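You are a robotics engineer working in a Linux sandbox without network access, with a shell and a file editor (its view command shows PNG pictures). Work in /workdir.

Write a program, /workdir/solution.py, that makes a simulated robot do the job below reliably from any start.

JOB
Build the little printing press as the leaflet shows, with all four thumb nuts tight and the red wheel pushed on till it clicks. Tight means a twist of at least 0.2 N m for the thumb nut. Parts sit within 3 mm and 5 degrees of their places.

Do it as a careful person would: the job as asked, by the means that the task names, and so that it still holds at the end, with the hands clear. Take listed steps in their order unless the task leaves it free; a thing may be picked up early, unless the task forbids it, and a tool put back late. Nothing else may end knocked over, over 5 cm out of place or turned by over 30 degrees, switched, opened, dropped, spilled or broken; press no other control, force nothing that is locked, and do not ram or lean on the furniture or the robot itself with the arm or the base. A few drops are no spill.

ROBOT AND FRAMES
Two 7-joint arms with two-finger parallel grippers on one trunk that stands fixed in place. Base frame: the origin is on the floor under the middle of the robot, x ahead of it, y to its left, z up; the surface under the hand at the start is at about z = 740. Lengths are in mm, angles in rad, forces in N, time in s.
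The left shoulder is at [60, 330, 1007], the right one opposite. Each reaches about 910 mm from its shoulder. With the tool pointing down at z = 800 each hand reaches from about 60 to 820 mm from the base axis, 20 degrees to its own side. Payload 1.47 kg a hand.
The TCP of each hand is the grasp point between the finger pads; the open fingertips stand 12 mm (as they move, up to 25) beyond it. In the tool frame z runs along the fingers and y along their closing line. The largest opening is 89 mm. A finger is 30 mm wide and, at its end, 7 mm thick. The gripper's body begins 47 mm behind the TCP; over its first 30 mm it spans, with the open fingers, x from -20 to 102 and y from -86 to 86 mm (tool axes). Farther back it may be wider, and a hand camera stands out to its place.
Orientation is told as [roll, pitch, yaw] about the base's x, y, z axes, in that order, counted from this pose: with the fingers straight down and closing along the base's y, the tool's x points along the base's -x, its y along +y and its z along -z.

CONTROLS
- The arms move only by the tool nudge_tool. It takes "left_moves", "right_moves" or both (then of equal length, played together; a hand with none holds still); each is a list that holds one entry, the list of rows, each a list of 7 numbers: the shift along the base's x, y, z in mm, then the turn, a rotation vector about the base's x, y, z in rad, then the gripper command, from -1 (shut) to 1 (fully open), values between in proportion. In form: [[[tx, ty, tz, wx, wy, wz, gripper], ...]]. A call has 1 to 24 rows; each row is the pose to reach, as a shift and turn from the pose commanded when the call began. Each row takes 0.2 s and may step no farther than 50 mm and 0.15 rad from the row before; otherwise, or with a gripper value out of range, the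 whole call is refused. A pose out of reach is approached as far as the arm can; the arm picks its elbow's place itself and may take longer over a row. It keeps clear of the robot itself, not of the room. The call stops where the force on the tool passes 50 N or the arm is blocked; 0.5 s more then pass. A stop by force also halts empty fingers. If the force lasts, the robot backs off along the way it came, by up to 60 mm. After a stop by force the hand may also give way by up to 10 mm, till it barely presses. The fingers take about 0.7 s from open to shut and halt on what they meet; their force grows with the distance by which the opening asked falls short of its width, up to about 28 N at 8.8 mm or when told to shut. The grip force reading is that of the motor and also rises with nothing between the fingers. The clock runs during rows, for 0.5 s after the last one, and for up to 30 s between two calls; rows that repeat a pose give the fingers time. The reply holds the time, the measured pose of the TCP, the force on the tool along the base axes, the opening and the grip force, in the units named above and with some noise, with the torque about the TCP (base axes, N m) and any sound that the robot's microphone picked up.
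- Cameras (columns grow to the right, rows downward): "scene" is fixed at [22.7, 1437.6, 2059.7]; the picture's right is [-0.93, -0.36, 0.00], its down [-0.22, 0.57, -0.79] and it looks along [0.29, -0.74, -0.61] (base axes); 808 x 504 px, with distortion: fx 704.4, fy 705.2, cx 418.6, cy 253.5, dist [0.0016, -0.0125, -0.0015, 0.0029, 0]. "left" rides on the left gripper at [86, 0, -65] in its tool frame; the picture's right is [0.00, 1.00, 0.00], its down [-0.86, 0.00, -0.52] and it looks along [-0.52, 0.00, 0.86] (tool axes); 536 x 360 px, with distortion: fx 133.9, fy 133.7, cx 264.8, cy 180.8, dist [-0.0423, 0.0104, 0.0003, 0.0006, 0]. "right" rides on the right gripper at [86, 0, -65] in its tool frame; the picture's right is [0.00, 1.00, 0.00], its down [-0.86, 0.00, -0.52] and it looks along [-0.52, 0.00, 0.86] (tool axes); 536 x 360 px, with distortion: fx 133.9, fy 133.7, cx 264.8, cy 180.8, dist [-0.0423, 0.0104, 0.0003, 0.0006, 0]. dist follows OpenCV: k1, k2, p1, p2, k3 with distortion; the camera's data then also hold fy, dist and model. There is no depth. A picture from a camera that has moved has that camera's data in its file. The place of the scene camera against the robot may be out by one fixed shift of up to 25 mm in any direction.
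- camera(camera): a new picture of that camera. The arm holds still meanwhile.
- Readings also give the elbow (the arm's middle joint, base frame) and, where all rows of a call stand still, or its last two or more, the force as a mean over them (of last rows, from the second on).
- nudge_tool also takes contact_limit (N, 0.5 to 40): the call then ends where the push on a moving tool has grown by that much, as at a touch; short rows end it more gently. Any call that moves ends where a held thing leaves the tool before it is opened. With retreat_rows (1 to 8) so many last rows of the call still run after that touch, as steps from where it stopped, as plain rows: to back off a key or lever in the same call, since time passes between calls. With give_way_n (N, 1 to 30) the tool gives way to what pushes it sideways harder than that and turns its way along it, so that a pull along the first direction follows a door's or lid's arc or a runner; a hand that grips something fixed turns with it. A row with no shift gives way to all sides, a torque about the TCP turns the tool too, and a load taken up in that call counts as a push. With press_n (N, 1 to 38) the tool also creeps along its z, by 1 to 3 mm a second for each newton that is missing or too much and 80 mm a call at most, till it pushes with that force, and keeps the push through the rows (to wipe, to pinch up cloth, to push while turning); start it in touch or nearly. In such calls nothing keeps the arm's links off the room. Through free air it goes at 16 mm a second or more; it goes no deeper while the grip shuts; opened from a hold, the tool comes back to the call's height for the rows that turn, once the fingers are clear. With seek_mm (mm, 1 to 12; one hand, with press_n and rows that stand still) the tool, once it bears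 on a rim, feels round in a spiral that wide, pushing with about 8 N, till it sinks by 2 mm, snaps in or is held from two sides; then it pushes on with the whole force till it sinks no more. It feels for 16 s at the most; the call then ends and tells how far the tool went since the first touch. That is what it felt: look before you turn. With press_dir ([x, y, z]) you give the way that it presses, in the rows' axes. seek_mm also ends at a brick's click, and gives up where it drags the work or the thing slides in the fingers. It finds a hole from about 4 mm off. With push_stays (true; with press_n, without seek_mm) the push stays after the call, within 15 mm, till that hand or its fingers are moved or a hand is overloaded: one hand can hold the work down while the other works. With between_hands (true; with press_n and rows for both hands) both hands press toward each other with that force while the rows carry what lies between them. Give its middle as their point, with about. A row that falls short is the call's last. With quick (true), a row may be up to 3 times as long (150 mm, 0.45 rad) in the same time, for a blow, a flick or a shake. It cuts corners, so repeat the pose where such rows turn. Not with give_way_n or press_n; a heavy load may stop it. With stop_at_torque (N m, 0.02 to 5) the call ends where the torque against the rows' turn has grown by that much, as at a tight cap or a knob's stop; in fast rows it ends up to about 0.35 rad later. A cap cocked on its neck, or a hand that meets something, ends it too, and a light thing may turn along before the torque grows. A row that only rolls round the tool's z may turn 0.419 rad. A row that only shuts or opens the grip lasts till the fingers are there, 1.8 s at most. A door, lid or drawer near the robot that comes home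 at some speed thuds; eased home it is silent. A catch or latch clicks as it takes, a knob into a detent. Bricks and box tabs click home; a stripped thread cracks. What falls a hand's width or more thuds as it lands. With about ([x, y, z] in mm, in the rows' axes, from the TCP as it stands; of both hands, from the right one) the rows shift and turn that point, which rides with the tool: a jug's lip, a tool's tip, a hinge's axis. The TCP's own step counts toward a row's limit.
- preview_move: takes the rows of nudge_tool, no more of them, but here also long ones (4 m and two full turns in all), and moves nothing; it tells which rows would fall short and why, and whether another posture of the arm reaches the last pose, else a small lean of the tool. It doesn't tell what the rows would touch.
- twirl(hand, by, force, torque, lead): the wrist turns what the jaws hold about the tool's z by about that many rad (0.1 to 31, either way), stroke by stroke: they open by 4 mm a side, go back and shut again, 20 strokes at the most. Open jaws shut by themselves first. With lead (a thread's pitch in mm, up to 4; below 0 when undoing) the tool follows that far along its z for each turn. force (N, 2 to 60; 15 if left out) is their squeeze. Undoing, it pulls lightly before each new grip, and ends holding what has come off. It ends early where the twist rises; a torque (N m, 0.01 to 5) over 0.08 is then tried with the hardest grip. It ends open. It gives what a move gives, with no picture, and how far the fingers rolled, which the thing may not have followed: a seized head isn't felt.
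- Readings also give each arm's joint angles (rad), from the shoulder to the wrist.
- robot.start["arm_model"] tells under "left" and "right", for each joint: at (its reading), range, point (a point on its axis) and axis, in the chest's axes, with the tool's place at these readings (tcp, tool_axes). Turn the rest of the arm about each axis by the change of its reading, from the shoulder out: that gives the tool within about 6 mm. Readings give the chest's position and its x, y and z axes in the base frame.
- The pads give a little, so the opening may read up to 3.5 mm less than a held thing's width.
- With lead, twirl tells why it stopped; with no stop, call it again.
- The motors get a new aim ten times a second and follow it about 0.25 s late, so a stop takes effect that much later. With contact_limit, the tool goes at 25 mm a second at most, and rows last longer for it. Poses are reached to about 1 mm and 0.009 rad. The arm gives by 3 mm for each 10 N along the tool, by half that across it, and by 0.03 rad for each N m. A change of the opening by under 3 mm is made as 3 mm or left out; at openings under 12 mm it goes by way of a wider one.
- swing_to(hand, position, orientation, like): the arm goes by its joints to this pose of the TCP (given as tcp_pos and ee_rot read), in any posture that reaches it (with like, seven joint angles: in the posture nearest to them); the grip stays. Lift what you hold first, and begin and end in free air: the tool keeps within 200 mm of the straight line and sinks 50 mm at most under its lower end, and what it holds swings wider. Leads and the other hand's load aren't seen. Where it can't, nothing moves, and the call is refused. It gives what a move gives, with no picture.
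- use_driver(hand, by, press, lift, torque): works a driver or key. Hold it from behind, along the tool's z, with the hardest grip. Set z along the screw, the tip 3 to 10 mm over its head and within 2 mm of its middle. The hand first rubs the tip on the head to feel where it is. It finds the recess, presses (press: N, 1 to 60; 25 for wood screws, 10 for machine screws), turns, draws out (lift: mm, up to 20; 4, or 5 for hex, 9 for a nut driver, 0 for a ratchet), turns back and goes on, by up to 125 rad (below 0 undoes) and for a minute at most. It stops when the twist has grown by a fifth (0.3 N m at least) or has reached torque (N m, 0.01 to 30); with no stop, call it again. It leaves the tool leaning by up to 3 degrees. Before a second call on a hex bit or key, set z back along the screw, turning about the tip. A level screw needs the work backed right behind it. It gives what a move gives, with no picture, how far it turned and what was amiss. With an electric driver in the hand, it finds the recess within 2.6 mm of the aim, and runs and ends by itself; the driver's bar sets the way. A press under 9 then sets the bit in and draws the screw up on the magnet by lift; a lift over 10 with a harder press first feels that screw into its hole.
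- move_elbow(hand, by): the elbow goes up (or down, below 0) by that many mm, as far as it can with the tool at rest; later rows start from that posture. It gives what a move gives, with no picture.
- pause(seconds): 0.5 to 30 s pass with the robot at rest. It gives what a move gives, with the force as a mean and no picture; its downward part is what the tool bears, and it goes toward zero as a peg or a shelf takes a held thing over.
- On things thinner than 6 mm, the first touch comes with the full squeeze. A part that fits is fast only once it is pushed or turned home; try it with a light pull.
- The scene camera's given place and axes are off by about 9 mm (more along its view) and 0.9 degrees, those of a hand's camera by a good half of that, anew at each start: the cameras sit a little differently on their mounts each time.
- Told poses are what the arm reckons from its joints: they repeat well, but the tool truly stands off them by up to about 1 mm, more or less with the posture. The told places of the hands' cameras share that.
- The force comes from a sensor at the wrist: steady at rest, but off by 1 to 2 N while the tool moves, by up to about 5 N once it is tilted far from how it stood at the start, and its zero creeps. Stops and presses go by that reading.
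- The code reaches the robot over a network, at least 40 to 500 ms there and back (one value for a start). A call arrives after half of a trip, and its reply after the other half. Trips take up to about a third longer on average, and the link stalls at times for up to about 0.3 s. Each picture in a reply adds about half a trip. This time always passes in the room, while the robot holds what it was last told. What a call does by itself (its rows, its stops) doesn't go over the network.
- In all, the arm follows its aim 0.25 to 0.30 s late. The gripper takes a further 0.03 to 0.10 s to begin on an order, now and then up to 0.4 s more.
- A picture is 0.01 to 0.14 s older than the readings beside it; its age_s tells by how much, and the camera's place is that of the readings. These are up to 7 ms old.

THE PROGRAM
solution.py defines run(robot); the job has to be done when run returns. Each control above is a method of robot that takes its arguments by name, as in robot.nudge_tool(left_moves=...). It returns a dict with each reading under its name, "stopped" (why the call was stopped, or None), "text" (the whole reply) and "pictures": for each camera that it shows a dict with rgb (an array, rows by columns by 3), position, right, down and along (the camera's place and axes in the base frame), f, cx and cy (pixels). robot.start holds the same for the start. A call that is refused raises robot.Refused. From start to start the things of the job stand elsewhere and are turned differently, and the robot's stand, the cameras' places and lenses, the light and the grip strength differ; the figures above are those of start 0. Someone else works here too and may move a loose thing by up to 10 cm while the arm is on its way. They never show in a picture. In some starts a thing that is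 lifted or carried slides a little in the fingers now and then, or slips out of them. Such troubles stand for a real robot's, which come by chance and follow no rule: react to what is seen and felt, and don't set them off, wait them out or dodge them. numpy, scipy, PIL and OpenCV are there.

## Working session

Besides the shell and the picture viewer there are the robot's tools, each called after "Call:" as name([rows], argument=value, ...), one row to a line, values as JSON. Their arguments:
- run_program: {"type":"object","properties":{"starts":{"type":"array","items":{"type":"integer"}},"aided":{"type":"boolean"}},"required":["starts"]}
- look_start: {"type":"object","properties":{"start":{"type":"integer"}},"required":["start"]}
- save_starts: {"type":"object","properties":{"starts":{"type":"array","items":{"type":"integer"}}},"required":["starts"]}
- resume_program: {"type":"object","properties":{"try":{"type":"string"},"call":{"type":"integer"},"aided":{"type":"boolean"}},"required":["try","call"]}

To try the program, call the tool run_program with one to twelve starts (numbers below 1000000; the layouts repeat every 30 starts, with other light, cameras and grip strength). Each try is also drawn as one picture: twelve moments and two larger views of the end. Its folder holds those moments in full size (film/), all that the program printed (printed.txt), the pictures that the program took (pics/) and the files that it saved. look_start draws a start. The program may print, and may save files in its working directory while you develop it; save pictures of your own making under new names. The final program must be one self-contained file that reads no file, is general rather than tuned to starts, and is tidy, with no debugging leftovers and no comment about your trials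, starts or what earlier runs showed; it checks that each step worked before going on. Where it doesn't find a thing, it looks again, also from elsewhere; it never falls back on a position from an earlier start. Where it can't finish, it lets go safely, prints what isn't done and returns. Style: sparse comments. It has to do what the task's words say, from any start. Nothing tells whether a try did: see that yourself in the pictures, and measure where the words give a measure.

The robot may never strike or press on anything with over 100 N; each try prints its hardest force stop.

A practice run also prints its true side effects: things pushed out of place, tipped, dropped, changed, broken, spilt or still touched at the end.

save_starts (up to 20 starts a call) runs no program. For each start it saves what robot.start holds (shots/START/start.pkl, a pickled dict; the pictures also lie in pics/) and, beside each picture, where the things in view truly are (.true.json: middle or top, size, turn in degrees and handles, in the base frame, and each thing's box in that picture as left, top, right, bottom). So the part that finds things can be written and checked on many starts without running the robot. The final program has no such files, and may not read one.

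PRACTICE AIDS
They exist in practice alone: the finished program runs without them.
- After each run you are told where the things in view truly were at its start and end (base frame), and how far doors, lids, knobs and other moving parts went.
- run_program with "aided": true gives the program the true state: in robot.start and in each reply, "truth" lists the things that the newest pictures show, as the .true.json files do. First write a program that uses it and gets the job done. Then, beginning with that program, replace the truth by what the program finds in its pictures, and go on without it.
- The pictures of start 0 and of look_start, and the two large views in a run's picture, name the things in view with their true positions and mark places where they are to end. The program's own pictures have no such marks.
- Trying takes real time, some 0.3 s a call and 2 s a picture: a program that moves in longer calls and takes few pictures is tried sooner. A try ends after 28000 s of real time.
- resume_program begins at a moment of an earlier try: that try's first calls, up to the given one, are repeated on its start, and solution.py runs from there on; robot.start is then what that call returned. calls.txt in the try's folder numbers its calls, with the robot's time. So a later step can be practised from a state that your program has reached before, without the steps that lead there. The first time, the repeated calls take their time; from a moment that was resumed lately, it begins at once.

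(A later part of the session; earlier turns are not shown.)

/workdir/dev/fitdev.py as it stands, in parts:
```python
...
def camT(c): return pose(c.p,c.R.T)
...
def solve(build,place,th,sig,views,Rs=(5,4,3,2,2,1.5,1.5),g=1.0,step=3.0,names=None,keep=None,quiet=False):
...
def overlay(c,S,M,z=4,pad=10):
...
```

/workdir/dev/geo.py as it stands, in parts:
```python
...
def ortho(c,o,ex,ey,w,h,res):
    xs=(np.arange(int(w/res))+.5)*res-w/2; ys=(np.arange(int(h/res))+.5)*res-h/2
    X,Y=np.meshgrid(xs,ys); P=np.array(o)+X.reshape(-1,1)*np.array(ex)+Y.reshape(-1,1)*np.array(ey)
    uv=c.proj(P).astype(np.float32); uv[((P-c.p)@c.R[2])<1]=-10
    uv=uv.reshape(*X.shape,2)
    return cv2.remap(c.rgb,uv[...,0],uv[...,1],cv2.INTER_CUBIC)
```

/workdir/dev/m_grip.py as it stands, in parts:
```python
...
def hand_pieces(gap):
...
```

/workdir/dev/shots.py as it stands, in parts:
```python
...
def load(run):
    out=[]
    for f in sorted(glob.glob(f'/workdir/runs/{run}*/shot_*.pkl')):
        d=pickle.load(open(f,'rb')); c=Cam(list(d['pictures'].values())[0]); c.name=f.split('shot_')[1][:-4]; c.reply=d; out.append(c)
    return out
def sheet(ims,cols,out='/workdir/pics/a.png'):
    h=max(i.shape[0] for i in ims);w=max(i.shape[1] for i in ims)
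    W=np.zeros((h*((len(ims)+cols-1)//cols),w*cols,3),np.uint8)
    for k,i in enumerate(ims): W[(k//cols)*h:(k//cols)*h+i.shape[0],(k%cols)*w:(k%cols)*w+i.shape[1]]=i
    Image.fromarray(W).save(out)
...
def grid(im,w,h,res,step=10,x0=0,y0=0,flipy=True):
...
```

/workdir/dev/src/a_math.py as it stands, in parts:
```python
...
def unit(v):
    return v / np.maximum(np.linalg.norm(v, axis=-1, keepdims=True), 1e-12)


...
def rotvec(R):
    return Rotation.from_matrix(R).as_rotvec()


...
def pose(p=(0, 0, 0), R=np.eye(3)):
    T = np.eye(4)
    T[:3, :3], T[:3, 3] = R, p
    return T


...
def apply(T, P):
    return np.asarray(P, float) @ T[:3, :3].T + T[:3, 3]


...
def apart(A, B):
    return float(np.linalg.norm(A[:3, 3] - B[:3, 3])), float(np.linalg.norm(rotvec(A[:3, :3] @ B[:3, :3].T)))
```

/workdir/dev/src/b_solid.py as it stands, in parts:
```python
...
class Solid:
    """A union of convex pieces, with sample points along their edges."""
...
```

Call:
run_program(starts=[20])

```text
start 20: the program ran to its end; ended at 50 s after 52 calls; force stops 0; side effects: none; picture: runs/008_start20/film.png
truly, at the start (base frame, mm): bronze bearing middle [531.0, -24.0, 750.0], turned 171.0 degrees; white bearing middle [594.0, -368.0, 753.0], turned -91.0 degrees; black bridge middle [687.0, -560.0, 753.0], turned 103.0 degrees; bronze bearing middle [467.0, -221.0, 750.0], turned -16.0 degrees; white bearing middle [516.0, -169.0, 753.0], turned 87.0 degrees; black bridge middle [365.0, -340.0, 753.0], turned 117.0 degrees; drive roller middle [681.0, 106.0, 766.0], turned -92.0 degrees; dark top roller middle [697.0, 180.0, 768.0], turned -92.0 degrees; orange guide roller middle [699.0, 247.0, 757.0], turned -92.0 degrees; orange guide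 roller middle [701.0, 297.0, 757.0], turned -92.0 degrees; brown press bed middle [736.0, -350.0, 767.0], turned -84.0 degrees; thumb nut middle [431.0, -6.0, 747.0], turned -131.0 degrees; thumb nut middle [539.0, 107.0, 747.0], turned -92.0 degrees; thumb nut middle [526.0, -66.0, 747.0], turned -7.0 degrees; thumb nut middle [480.0, -10.0, 747.0], turned -174.0 degrees; red hand wheel middle [817.0, 53.0, 798.0], turned -102.0 degrees
truly, at the end (base frame, mm): bronze bearing middle [531.0, -24.0, 750.0], turned 171.0 degrees; white bearing middle [594.0, -368.0, 753.0], turned -91.0 degrees; black bridge middle [687.0, -560.0, 753.0], turned 103.0 degrees; bronze bearing middle [467.0, -221.0, 750.0], turned -16.0 degrees; white bearing middle [516.0, -169.0, 753.0], turned 87.0 degrees; black bridge middle [365.0, -340.0, 753.0], turned 117.0 degrees; drive roller middle [681.0, 106.0, 766.0], turned -92.0 degrees; dark top roller middle [697.0, 180.0, 768.0], turned -92.0 degrees; orange guide roller middle [699.0, 247.0, 757.0], turned -92.0 degrees; orange guide roller middle [701.0, 297.0, 757.0], turned -92.0 degrees; brown press bed middle [736.0, -350.0, 767.0], turned -84.0 degrees; thumb nut middle [431.0, -6.0, 747.0], turned -131.0 degrees; thumb nut middle [539.0, 107.0, 747.0], turned -92.0 degrees; thumb nut middle [526.0, -66.0, 747.0], turned -7.0 degrees; thumb nut middle [480.0, -10.0, 747.0], turned -174.0 degrees; red hand wheel middle [817.0, 53.0, 798.0], turned -102.0 degrees
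os: [330.1, -478.9, 1049.8]
right_ee_rot: [-0.002, 0.005, -0.526]
right_force: [-0.1, -0.2, -0.3]
right_mean force: [-0.11, -0.21, -0.24]
right_ft_torque: [0.03, -0.02, 0.01]
right_finger_gap: 88.7
right_gripper_force: 0.0
right_joint angles: [0.803, -1.037, -0.784, 2.267, -0.658, 1.717, -2.389]
right_elbow: [-74.8, -524.1, 1187.9]
left joints allow a turn about the tool's z of: [6.283, 0.0]
chest position: [-0.0, 0.1, 1007.1]
chest axes: [[1.0, 0.0, 0.0], [0.0, 1.0, 0.0], [0.0, 0.0, 1.0]]
['stopped', 'text', 'time_s', 'left_tcp_pos', 'left_ee_rot', 'left_force', 'left_mean force', 'left_ft_torque', 'left_finger_gap', 'left_gripper_force', 'left_joint angles', 'left_elbow', 'right_tcp_pos', 'right_ee_rot', 'right_force', 'right_mean force', 'right_ft_torque', 'right_finger_gap', 'right_gripper_force', 'right_joint angles', 'right_elbow', "left joints allow a turn about the tool's z of", 'chest position', 'chest axes', 'pictures']
time_s: 48.5
left_tcp_pos: [562.4, 229.5, 1094.8]
left_ee_rot: [1.147, -0.476, -1.36]
left_force: [0.0, 0.3, -0.2]
left_ft_torque: [-0.02, 0.01, -0.07]
left_finger_gap: 0.0
left_gripper_force: 22.5
left_joint angles: [2.11, -1.972, -0.97, 2.615, -2.515, 1.792, 3.049]
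left_elbow: [241.9, 549.0, 920.2]
left hand out of reach, approached as far as the arm can: row 1
right_tcp_pos: [330.1, -478.9, 1049.8]
right_ee_rot: [-0.002, 0.005, -0.526]
right_force: [0.0, -0.1, -0.2]
right_ft_torque: [0.03, -0.01, 0.01]
right_finger_gap: 88.7
right_gripper_force: 0.0
right_joint angles: [0.803, -1.037, -0.784, 2.267, -0.658, 1.717, -2.389]
right_elbow: [-74.8, -524.1, 1187.9]
chest position: [-0.0, 0.1, 1007.1]
chest axes: [[1.0, 0.0, 0.0], [0.0, 1.0, 0.0], [0.0, 0.0, 1.0]]
time_s: 49.5
left_tcp_pos: [562.4, 229.5, 1094.8]
left_ee_rot: [1.147, -0.476, -1.36]
left_force: [-0.1, 0.3, -0.1]
left_mean force: [-0.04, 0.29, -0.18]
left_ft_torque: [-0.02, 0.01, -0.06]
left_finger_gap: 0.0
left_gripper_force: 22.2
left_joint angles: [2.11, -1.972, -0.97, 2.615, -2.515, 1.792, 3.049]
left_elbow: [241.9, 549.0, 920.2]
right_tcp_pos: [330.1, -478.9, 1049.8]
right_ee_rot: [-0.002, 0.005, -0.526]
right_force: [-0.1, -0.2, -0.2]
right_mean force: [-0.13, -0.26, -0.23]
right_ft_torque: [0.02, -0.03, 0.01]
right_finger_gap: 88.7
right_gripper_force: 0.1
right_joint angles: [0.803, -1.037, -0.784, 2.267, -0.658, 1.717, -2.389]
right_elbow: [-74.8, -524.1, 1187.9]
chest position: [-0.0, 0.1, 1007.1]
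chest axes: [[1.0, 0.0, 0.0], [0.0, 1.0, 0.0], [0.0, 0.0, 1.0]]
```

```bash
cd /workdir/dev && python3 -c "
from m_grip import *
S=load('008')
ims=[]
for k in range(0,12,2):
    r=pickle.load(open(glob.glob('../runs/008*/read_%d.pkl'%k)[0],'rb')); print(r['left_tcp_pos'],r['left_ee_rot'],r['left_joint angles'],r['left_elbow'],r['left_finger_gap'])
    T=pose(r['left_tcp_pos'],Rotation.from_euler('xyz',r['left_ee_rot']).as_matrix()@DOWN)
    c=S[k]; So=Solid(hand_pieces(r['left_finger_gap']),4)
    ims.append(overlay(c,So,inv(camT(c))@T,620,20)[::-1,::-1])
sheet(ims,3)
"; head -24 ../runs/008*/printed.txt | cut -c1-200
```

```text
[559.8, 229.9, 1080.4] [-1.101, -0.646, 1.276] [0.466, -0.374, -0.29, 2.421, -2.114, 0.26, -0.171] [13.2, 369.9, 1297.9] 88.7
[560.5, 230.0, 1080.0] [-1.096, -0.644, 1.273] [0.464, -0.37, -0.291, 2.417, -2.107, 0.253, -0.178] [14.1, 370.0, 1298.1] 22.0
[559.7, 229.7, 1080.6] [-1.023, 0.797, 1.983] [0.763, -0.433, -0.546, 2.447, -2.059, 0.36, 1.276] [18.9, 406.0, 1291.9] 22.0
[560.1, 230.3, 1080.4] [-1.033, 0.799, 1.974] [0.768, -0.433, -0.55, 2.447, -2.082, 0.365, 1.293] [20.0, 407.1, 1292.0] 88.7
[560.1, 229.6, 1080.4] [1.096, 0.644, -1.869] [1.075, -0.559, -0.791, 2.477, -2.03, 0.524, 2.7] [33.9, 457.0, 1275.0] 22.3
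[559.5, 230.4, 1080.3] [1.148, -0.503, -1.359] [2.07, -2.021, -1.023, 2.653, -2.56, 1.766, 3.06] [231.0, 551.0, 903.9] 22.3
[0. 0. 0. 0. 0. 0.] [0. 0. 0.] [1.148, -0.503, -1.351] [-0.2, 0.2, -0.1] 53.3
[0. 0. 0. 0. 0. 0.] [0. 0. 0.] [1.148, -0.503, -1.351] [-0.4, 0.3, -0.3] 53.3
[0.3 0.  0.  0.  0.  0. ] [-0.3  0.   0. ] [1.148, -0.503, -1.351] [-0.2, 0.4, -0.1] 53.3
[0.6 0.  0.  0.  0.  0. ] [-0.6  0.   0. ] [1.148, -0.503, -1.351] [-0.1, 0.1, -0.1] 53.3
[0.9 0.  0.  0.  0.  0. ] [-0.9  0.   0. ] [1.148, -0.503, -1.351] [-0.2, 0.2, 0.0] 53.3
[1.2 0.  0.  0.  0.  0. ] [-0.3  0.2 -0.2] [1.148, -0.503, -1.351] [-0.3, 0.3, 0.0] 53.3
[ 1.2 -0.5  0.   0.   0.   0. ] [ 0.2 -0.5 -0.1] [1.148, -0.503, -1.351] [0.0, 0.1, -0.1] 53.3
[ 1.2 -1.   0.   0.   0.   0. ] [ 0.2  0.1 -0.1] [1.148, -0.503, -1.351] [0.0, 0.2, -0.1] 53.3
[ 1.2 -1.5  0.   0.   0.   0. ] [-0.7 -0.5  0.1] [1.148, -0.503, -1.351] [-0.3, 0.3, -0.1] 53.3
[ 1.2 -1.5 -2.   0.   0.   0. ] [-0.7 -0.6  1. ] [1.148, -0.503, -1.351] [-0.1, 0.1, -0.2] 53.3
[ 1.2 -1.5 -4.   0.   0.   0. ] [ 0.2 -0.6  0.8] [1.138, -0.494, -1.347] [-0.1, 0.4, -0.1] 53.3
[ 1.2 -1.5 -6.   0.   0.   0. ] [ 0.4 -0.3  1.1] [1.138, -0.494, -1.347] [-0.1, 0.0, -0.3] 53.3
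[ 1.2 -1.5 -8.   0.   0.   0. ] [ 0.4 -0.2  0.8] [1.138, -0.494, -1.356] [-0.1, 0.2, -0.2] 53.3
[ 1.2e+00 -1.5e+00 -8.0e+00  3.0e-03  0.0e+00  0.0e+00] [ 0.4 -0.2  0.9] [1.138, -0.494, -1.356] [-0.2, 0.5, 0.0] 53.3
[ 1.2e+00 -1.5e+00 -8.0e+00  6.0e-03  0.0e+00  0.0e+00] [-0.8 -0.8 -0.2] [1.148, -0.484, -1.36] [-0.3, 0.2, 0.1] 53.3
[ 1.2   -1.5   -8.     0.009  0.     0.   ] [-0.7 -0.6 -0.1] [1.147, -0.485, -1.36] [-0.1, 0.1, 0.1] 53.3
[ 1.2e+00 -1.5e+00 -3.8e+01  9.0e-03  0.0e+00  0.0e+00] [ 1.5  0.3 22.2] [1.147, -0.476, -1.358] [0.0, 0.5, -0.3] 53.3
[ 1.2e+00 -1.5e+00 -3.8e+01  9.0e-03  0.0e+00  0.0e+00] [ 1.3  0.1 22.2] [1.146, -0.476, -1.359] [-0.2, 0.3, -0.2] 53.3
[ 1.2   -1.5   -8.     0.009  0.     0.   ] [ 0.4  0.9 22.7] [1.145, -0.476, -1.359] [-0.2, 0.2, -0.1] 53.3
0 44.5 0.1 44.5
-0.5 22.3 0.1 45.5
-0.8 8.8 0.0 46.5
-1 0.0 22.9 47.5
time_s: 47.5
```

View /workdir/pics/a.png

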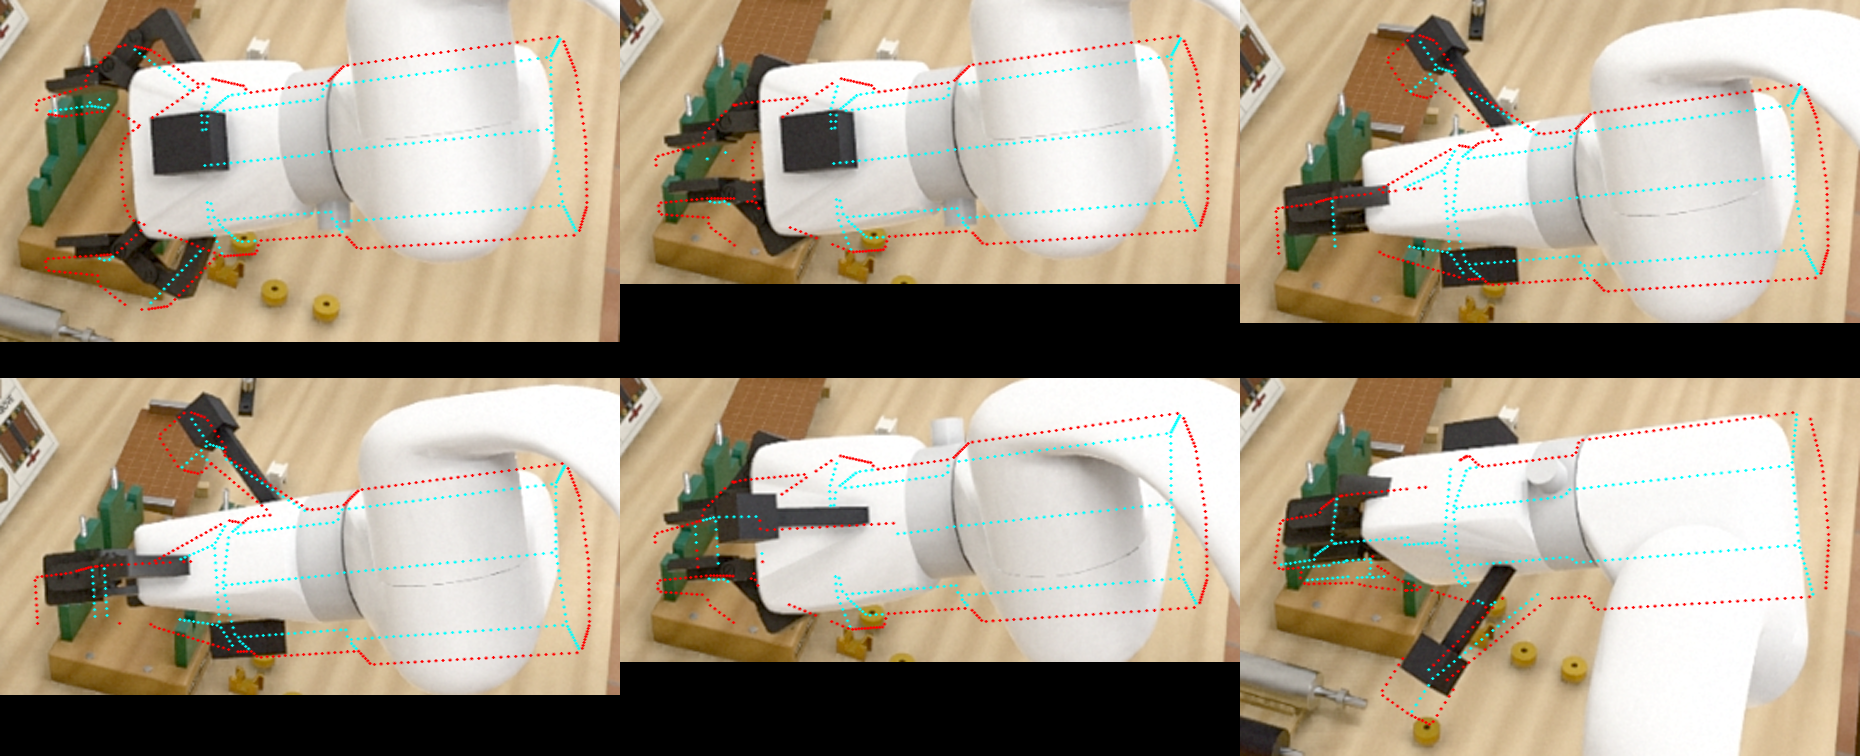

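```bash
cd /workdir/dev && python3 -c "
from m_grip import *
S=load('008')
ims=[]
for k,ax in ((0,1),(2,1),(4,0),(8,1)):
    r=pickle.load(open(glob.glob('../runs/008*/read_%d.pkl'%k)[0],'rb'))
    T=pose(r['left_tcp_pos'],Rotation.from_euler('xyz',r['left_ee_rot']).as_matrix()@DOWN)
    c=S[k]; c.p=c.p+c.R[0]*-8+c.R[1]*9.5
    print(unit(apply(inv(T),c.p)))
    ims.append(grid(ortho(c,apply(T,[0,0,-80]),T[:3,ax],T[:3,2],230,240,0.3),230,240,0.3,20,0,-80,False))
sheet(ims,2)
"
```

```text
[-0.84917656  0.07391163 -0.52291131]
[-0.8471655   0.07475377 -0.52604419]
[-0.06962003 -0.84842773 -0.52471272]
[ 0.84733781 -0.07534257 -0.52568254]
```

View /workdir/pics/a.png

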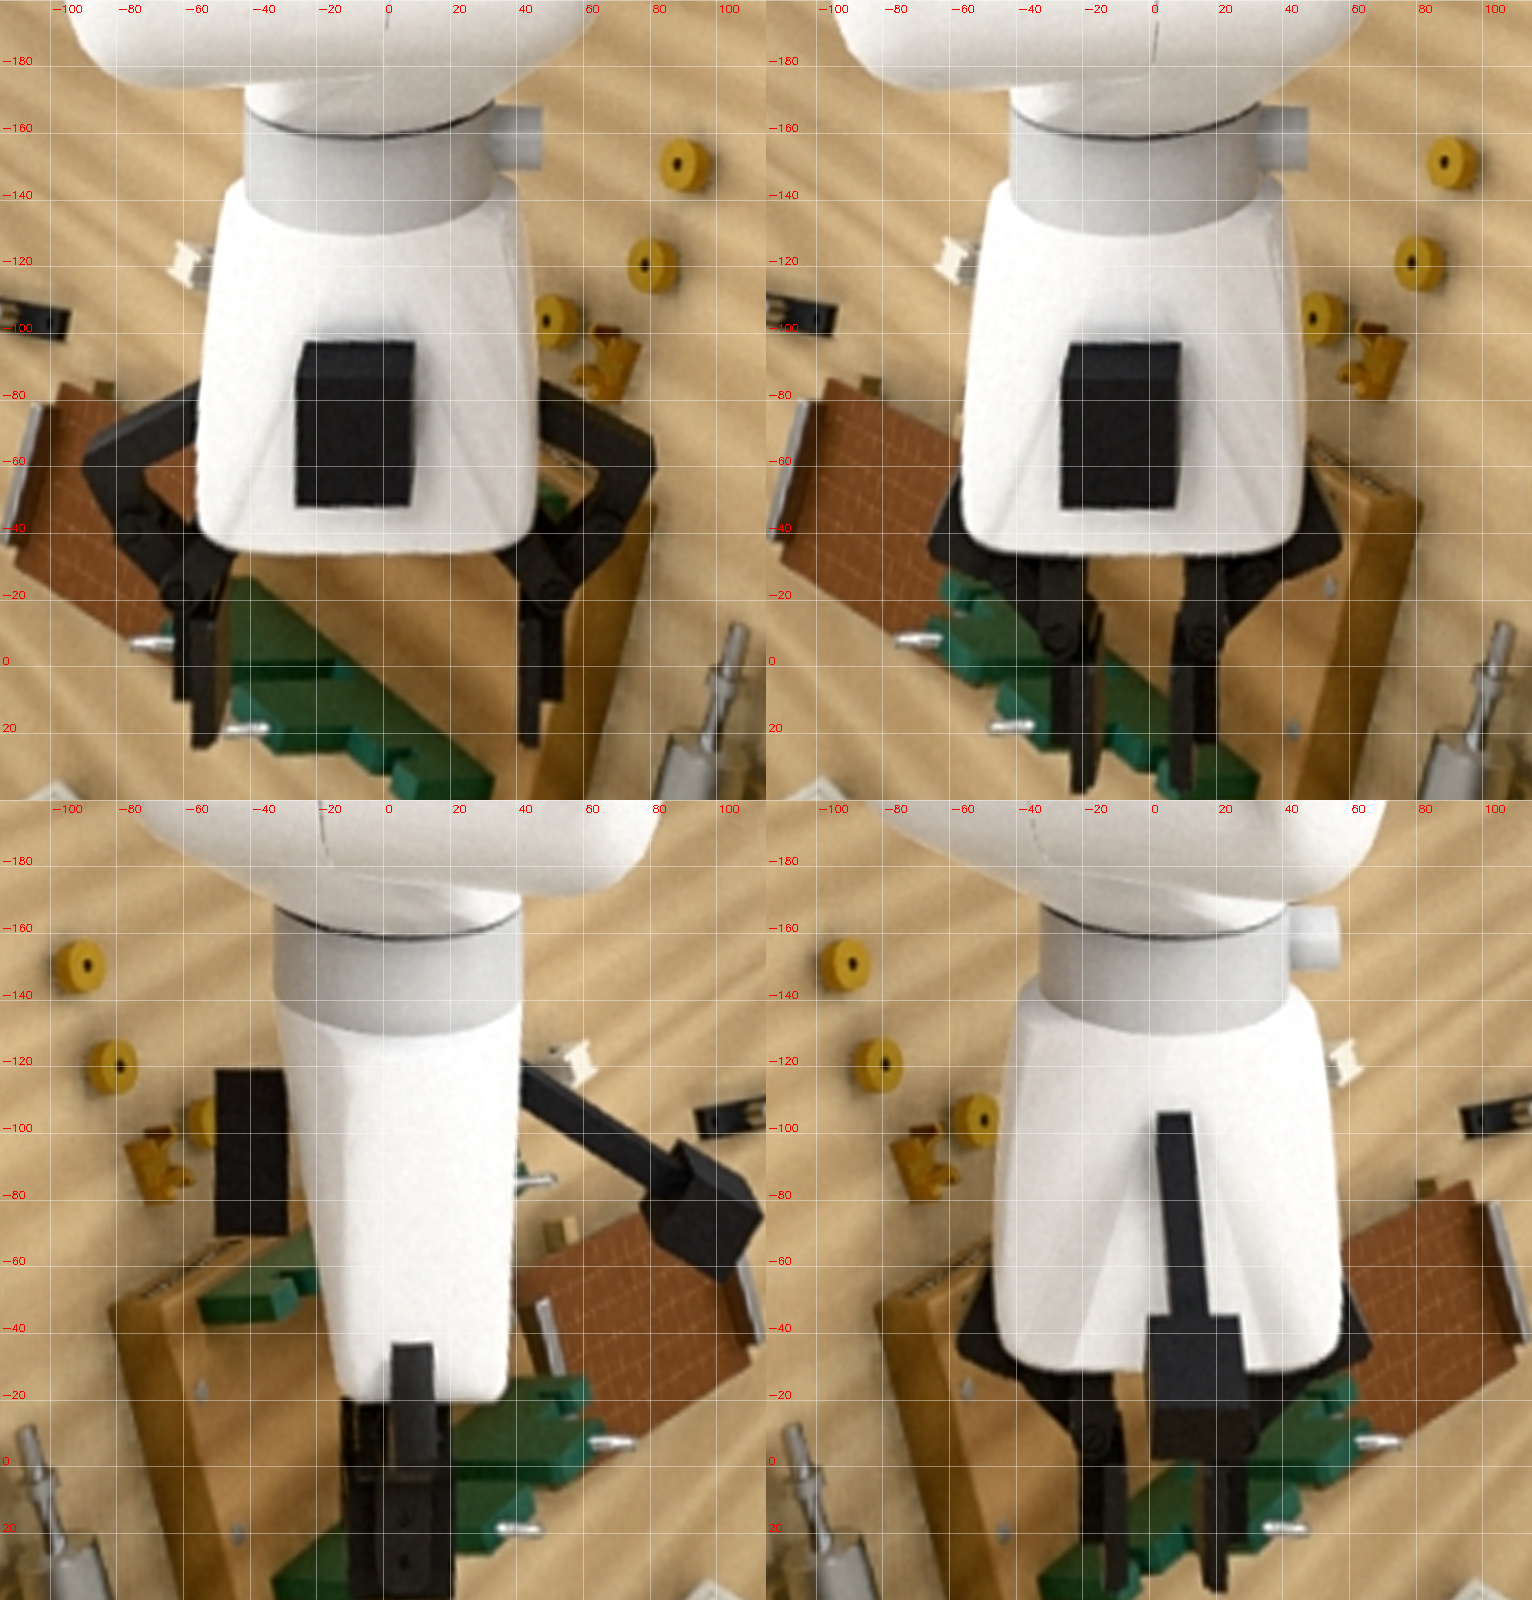

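```bash
cd /workdir/dev && cat > t_ik.py <<'EOF'
from fitdev import *
import re
st=pickle.load(open('/workdir/shots/18/start.pkl','rb'))
class Ch:
    def __init__(s,h):
        m=st['arm_model'][h]; s.at=np.array(m['at']); s.pt=np.array(m['point'])+st['chest position']; s.ax=unit(np.array(m['axis'])); s.tool=pose(np.array(m['tcp'])+st['chest position'],np.array(m['tool_axes']).T); s.rng=np.array(m['range'])
    def fk(s,q):
        R=np.eye(3);t=np.zeros(3);A=[];P=[]
        for a,p,d in zip(s.ax,s.pt,q-s.at):
            A.append(R@a);P.append(R@p+t); r=rot(a*d); t=t+R@(p-r@p); R=R@r
        T=pose(t,R)@s.tool; A=np.array(A);P=np.array(P)
        return T,np.vstack([np.cross(A,T[:3,3]-P).T,A.T]),P
def follow(ch,q,T1,W,k=0,n=30):
    T0=ch.fk(q)[0]; w=rotvec(T1[:3,:3]@T0[:3,:3].T); d=T1[:3,3]-T0[:3,3]
    for i in range(1,n+1):
        G=pose(T0[:3,3]+d*i/n,rot(w*i/n)@T0[:3,:3])
        for _ in range(2):
            T,J,P=ch.fk(q); e=np.r_[G[:3,3]-T[:3,3],rotvec(G[:3,:3]@T[:3,:3].T)]; sc=np.r_[[1e-3]*3,[.3]*3]
            Jw=J*sc[:,None]*W; q=q+W*(Jw.T@np.linalg.solve(Jw@Jw.T+1e-5*np.eye(6),e*sc))
    return q
L=[]
for l in open(glob.glob('../runs/007*/printed.txt')[0]):
    a=re.findall(r'\[[-0-9., ]+\]',l.split(' t ')[0])
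    if len(a)>=4 and l.split()[0] in('back','cal','w','st'): L.append(('left' if '"left j' in l else 'right',)+tuple(np.array(eval(x)) for x in a[-4:]))
for W in (np.ones(7),):
  for a,b in zip(L,L[1:]):
    if a[0]!=b[0]: continue
    ch=Ch(a[0]); T1=pose(b[1],Rotation.from_euler('xyz',b[2]).as_matrix()@DOWN)
    q=follow(ch,a[3],T1,W)
    print(a[0],np.round(apart(ch.fk(b[3])[0],T1),3),'real d',(b[3]-a[3]).round(2),'err',(q-b[3]).round(2))
EOF
python3 t_ik.py | tail -18
```

```text
right [0.95  0.002] real d [0. 0. 0. 0. 0. 0. 0.] err [ 0.   -0.01 -0.    0.02  0.   -0.01 -0.  ]
right [0.76  0.001] real d [-0.    0.01  0.   -0.03  0.    0.01  0.  ] err [ 0.01 -0.04 -0.    0.07  0.   -0.03 -0.  ]
right [0.545 0.001] real d [ 0.03 -0.39  0.08  0.65 -0.09 -0.26  0.05] err [ 0.07  0.   -0.11  0.    0.08  0.   -0.04]
right [1.145 0.002] real d [-0.06 -0.16 -0.01  0.27  0.   -0.09 -0.08] err [ 0.   -0.   -0.01  0.    0.   -0.   -0.  ]
right [0.971 0.002] real d [-0.07  0.17  0.25 -0.27 -0.18  0.1  -1.15] err [ 0.01 -0.   -0.02  0.    0.02 -0.   -0.01]
right [0.606 0.002] real d [ 0.28 -0.04 -0.46  0.08  0.32 -0.03  2.56] err [-0. -0.  0.  0. -0. -0.  0.]
right [0.652 0.002] real d [ 0.26  0.04 -0.3   0.01  0.21  0.03  1.72] err [-0.01 -0.    0.01  0.   -0.01 -0.    0.  ]
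right [0.758 0.001] real d [ 0.02 -0.29  0.11  0.59 -0.53 -0.77 -1.46] err [-0. -0.  0.  0. -0.  0.  0.]
left [0.246 0.001] real d [ 0.16 -0.05 -0.26  0.27  0.13 -0.04  1.12] err [ 0. -0. -0.  0. -0. -0.  0.]
left [0.602 0.001] real d [ 0.02  0.18 -0.14 -0.22  0.19  0.14  1.46] err [-0. -0.  0. -0. -0.  0.  0.]
left [0.385 0.   ] real d [ 0.14  0.08 -0.18  0.03  0.15  0.06  1.76] err [ 0.    0.01 -0.02 -0.    0.02  0.01 -0.  ]
left [0.754 0.001] real d [ 0.32 -0.13  0.03  0.57 -0.1  -0.79 -1.86] err [-0.   -0.01  0.01  0.   -0.02 -0.01  0.01]
left [0.628 0.001] real d [-0.64  0.1   0.23 -0.25  0.25 -0.14 -0.3 ] err [ 0.  0. -0.  0.  0. -0.  0.]
left [1.051e+00 1.000e-03] real d [-0.1   0.07  0.02 -0.17 -0.03  0.05  0.07] err [ 0.    0.   -0.01 -0.    0.01  0.01 -0.  ]
left [1.061 0.003] real d [ 0.01 -0.17  0.12  0.14 -0.22  0.01 -1.52] err [-0.01 -0.02  0.03  0.01 -0.03 -0.01  0.01]
left [0.85  0.001] real d [-0.11 -0.04  0.07  0.08  0.04 -0.07 -0.17] err [ 0.01  0.01 -0.02 -0.    0.02  0.01 -0.01]
left [0.289 0.002] real d [-0.09 -0.11  0.28 -0.03 -0.45 -0.09 -1.03] err [ 0.08  0.04 -0.12 -0.01  0.14  0.04 -0.07]
left [0.717 0.002] real d [-0.    0.01  0.04  0.06  0.02 -0.19 -0.02] err [ 0.01  0.   -0.01  0.    0.02  0.   -0.02]
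```

```bash
cd /workdir && ls -la . dev dev/src runs && cat dev/src/a_math.py dev/src/b_solid.py
```

```text
.:
total 32
drwxr-xr-x  7 agent agent 4096 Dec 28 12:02 .
drwxr-xr-x 22 root  root  4096 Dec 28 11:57 ..
drwxr-xr-x  3 agent agent 4096 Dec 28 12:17 dev
drwxr-xr-x  2 agent agent 4096 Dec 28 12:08 pics
drwxr-xr-x  8 agent agent 4096 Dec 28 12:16 runs
drwxr-xr-x 32 agent agent 4096 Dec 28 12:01 shots
-rw-r--r--  1 agent agent 2988 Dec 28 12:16 solution.py
drwxr-xr-x  3 agent agent 4096 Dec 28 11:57 start0

dev:
total 64
drwxr-xr-x 3 agent agent 4096 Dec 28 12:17 .
drwxr-xr-x 7 agent agent 4096 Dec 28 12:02 ..
-rw-r--r-- 1 agent agent 1772 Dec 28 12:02 base.py
-rw-r--r-- 1 agent agent 1216 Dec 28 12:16 e1.py
-rw-r--r-- 1 agent agent 4571 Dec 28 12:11 fitdev.py
-rw-r--r-- 1 agent agent 1047 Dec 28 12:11 frame0.pkl
-rw-r--r-- 1 agent agent 1992 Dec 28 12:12 frames_coarse.pkl
-rw-r--r-- 1 agent agent 1701 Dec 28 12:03 geo.py
-rw-r--r-- 1 agent agent 1931 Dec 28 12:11 m_frame.py
-rw-r--r-- 1 agent agent 1760 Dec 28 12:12 m_frames.py
-rw-r--r-- 1 agent agent 1523 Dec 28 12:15 m_grip.py
-rw-r--r-- 1 agent agent  787 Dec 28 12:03 mont.py
-rw-r--r-- 1 agent agent 1473 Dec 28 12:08 shots.py
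drwxr-xr-x 2 agent agent 4096 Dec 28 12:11 src
-rw-r--r-- 1 agent agent 1643 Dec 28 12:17 t_ik.py

dev/src:
total 16
drwxr-xr-x 2 agent agent 4096 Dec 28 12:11 .
drwxr-xr-x 3 agent agent 4096 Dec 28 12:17 ..
-rw-r--r-- 1 agent agent 1253 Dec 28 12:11 a_math.py
-rw-r--r-- 1 agent agent 3371 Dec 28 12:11 b_solid.py

runs:
total 32
drwxr-xr-x 8 agent agent 4096 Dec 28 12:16 .
drwxr-xr-x 7 agent agent 4096 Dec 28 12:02 ..
drwxr-xr-x 3 agent agent 4096 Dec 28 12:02 003_start3
drwxr-xr-x 4 agent agent 4096 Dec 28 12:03 004_start0
drwxr-xr-x 4 agent agent 4096 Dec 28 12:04 005_start0
drwxr-xr-x 4 agent agent 4096 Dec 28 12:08 006_start0
drwxr-xr-x 4 agent agent 4096 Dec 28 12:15 007_start18
drwxr-xr-x 4 agent agent 4096 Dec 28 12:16 008_start20
"""Builds the proof press: bearings, rollers, bed, bridges, thumb nuts and hand wheel."""
import itertools

import cv2
import numpy as np
from scipy.spatial.transform import Rotation

EX, EY, EZ = np.eye(3)
DOWN = np.diag([-1.0, 1.0, -1.0])
TABLE = 740.0
HANDS = ("left", "right")


def vec(*a):
    return np.array(a, float)


def unit(v):
    return v / np.maximum(np.linalg.norm(v, axis=-1, keepdims=True), 1e-12)


def rot(v):
    return cv2.Rodrigues(np.asarray(v, float))[0]


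def rotvec(R):
    return Rotation.from_matrix(R).as_rotvec()


def wrap(a, period=2 * np.pi):
    return (a + period / 2) % period - period / 2


def pose(p=(0, 0, 0), R=np.eye(3)):
    T = np.eye(4)
    T[:3, :3], T[:3, 3] = R, p
    return T


def flat(x, y, z, yaw=0.0):
    return pose((x, y, z), rot(EZ * yaw))


def inv(T):
    return pose(-T[:3, :3].T @ T[:3, 3], T[:3, :3].T)


def apply(T, P):
    return np.asarray(P, float) @ T[:3, :3].T + T[:3, 3]


def twist(d):
    return pose(d[:3], rot(d[3:]))


def shifted(T, d):
    return pose(T[:3, 3] + d, T[:3, :3])


def heading(T):
    return float(np.arctan2(T[1, 0], T[0, 0]))


def apart(A, B):
    return float(np.linalg.norm(A[:3, 3] - B[:3, 3])), float(np.linalg.norm(rotvec(A[:3, :3] @ B[:3, :3].T)))


# ---------------------------------------------------------------- shapes

def prism(outline, axis, lo, hi, stuff):
    """A convex outline in the two other axes, drawn out along `axis`."""
    outline = np.array(outline, float)
    return np.array([np.insert(outline, axis, v, axis=1) for v in (lo, hi)]), stuff


def box(x, y, z, stuff):
    return prism([(x[0], y[0]), (x[1], y[0]), (x[1], y[1]), (x[0], y[1])], 2, *z, stuff)


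def rod(radius, axis, lo, hi, stuff, at=(0, 0), sides=24):
    a = np.arange(sides) * 2 * np.pi / sides
    return prism(np.c_[np.cos(a), np.sin(a)] * radius + at, axis, lo, hi, stuff)


def moved(pieces, T):
    return [(apply(T, rings), stuff) for rings, stuff in pieces]


class Solid:
    """A union of convex pieces, with sample points along their edges."""

    def __init__(self, pieces, step=3.0):
        self.pieces = pieces
        self.stuff = np.array([stuff for _, stuff in pieces] + [""])
        self.corners = np.concatenate([rings.reshape(-1, 3) for rings, _ in pieces])
        normals, levels, ends, base = [], [], [], 0
        self.first = []
        for (a, b), _ in pieces:
            n = len(a)
            ahead = np.roll(a, -1, 0)
            N = unit(np.vstack([np.cross(ahead - a, b - a), np.cross(a[1] - a[0], a[2] - a[0]),
                                np.cross(b[1] - b[0], b[2] - b[0])]))
            on = np.vstack([a, a[0], b[0]])
            N *= np.sign(np.sum(N * (on - (a.mean(0) + b.mean(0)) / 2), 1))[:, None]
            self.first.append(sum(map(len, normals)))
            normals.append(N)
            levels.append(np.sum(N * on, 1))
            i, j = base + np.arange(n), base + np.roll(np.arange(n), -1)
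            ends += [np.c_[i, j], np.c_[i + n, j + n], np.c_[i, i + n]]
            base += 2 * n
        self.normals, self.levels, ends = np.vstack(normals), np.concatenate(levels), np.vstack(ends)
        count = np.maximum(1, np.round(np.linalg.norm(np.diff(self.corners[ends], axis=1)[:, 0], axis=1) / step))
        self.ends = np.repeat(ends, count.astype(int), 0)
        self.share = np.concatenate([(np.arange(c) + 0.5) / c for c in count])[:, None]
        a, b = self.corners[self.ends[:, 0]], self.corners[self.ends[:, 1]]
        self.points, self.tangents = a + (b - a) * self.share, unit(b - a)
        self.middle = (self.corners.min(0) + self.corners.max(0)) / 2
        self.radius = np.linalg.norm(self.corners - self.middle, axis=1).max()

    def cast(self, origin, rays):
        """Range, piece and face normal at the first hit of each ray."""
        slope = (rays @ self.normals.T).astype(np.float32)
        slope[np.abs(slope) < 1e-7] = 1e-7
        t = (self.levels - self.normals @ origin).astype(np.float32) / slope
        entering = np.where(slope < 0, t, -np.inf)
        near = np.maximum.reduceat(entering, self.first, axis=1)
        far = np.minimum.reduceat(np.where(slope > 0, t, np.inf), self.first, axis=1)
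        near[(near >= far) | (near <= 0)] = np.inf
        piece, reach = near.argmin(1), near.min(1)
        face = (entering == reach[:, None]).argmax(1)
        return reach, np.where(np.isfinite(reach), piece, -1), self.normals[face]

    def distance(self, P):
        """A lower bound of each point's distance, negative inside."""
        return np.maximum.reduceat(P @ self.normals.T - self.levels, self.first, axis=1).min(1)
```

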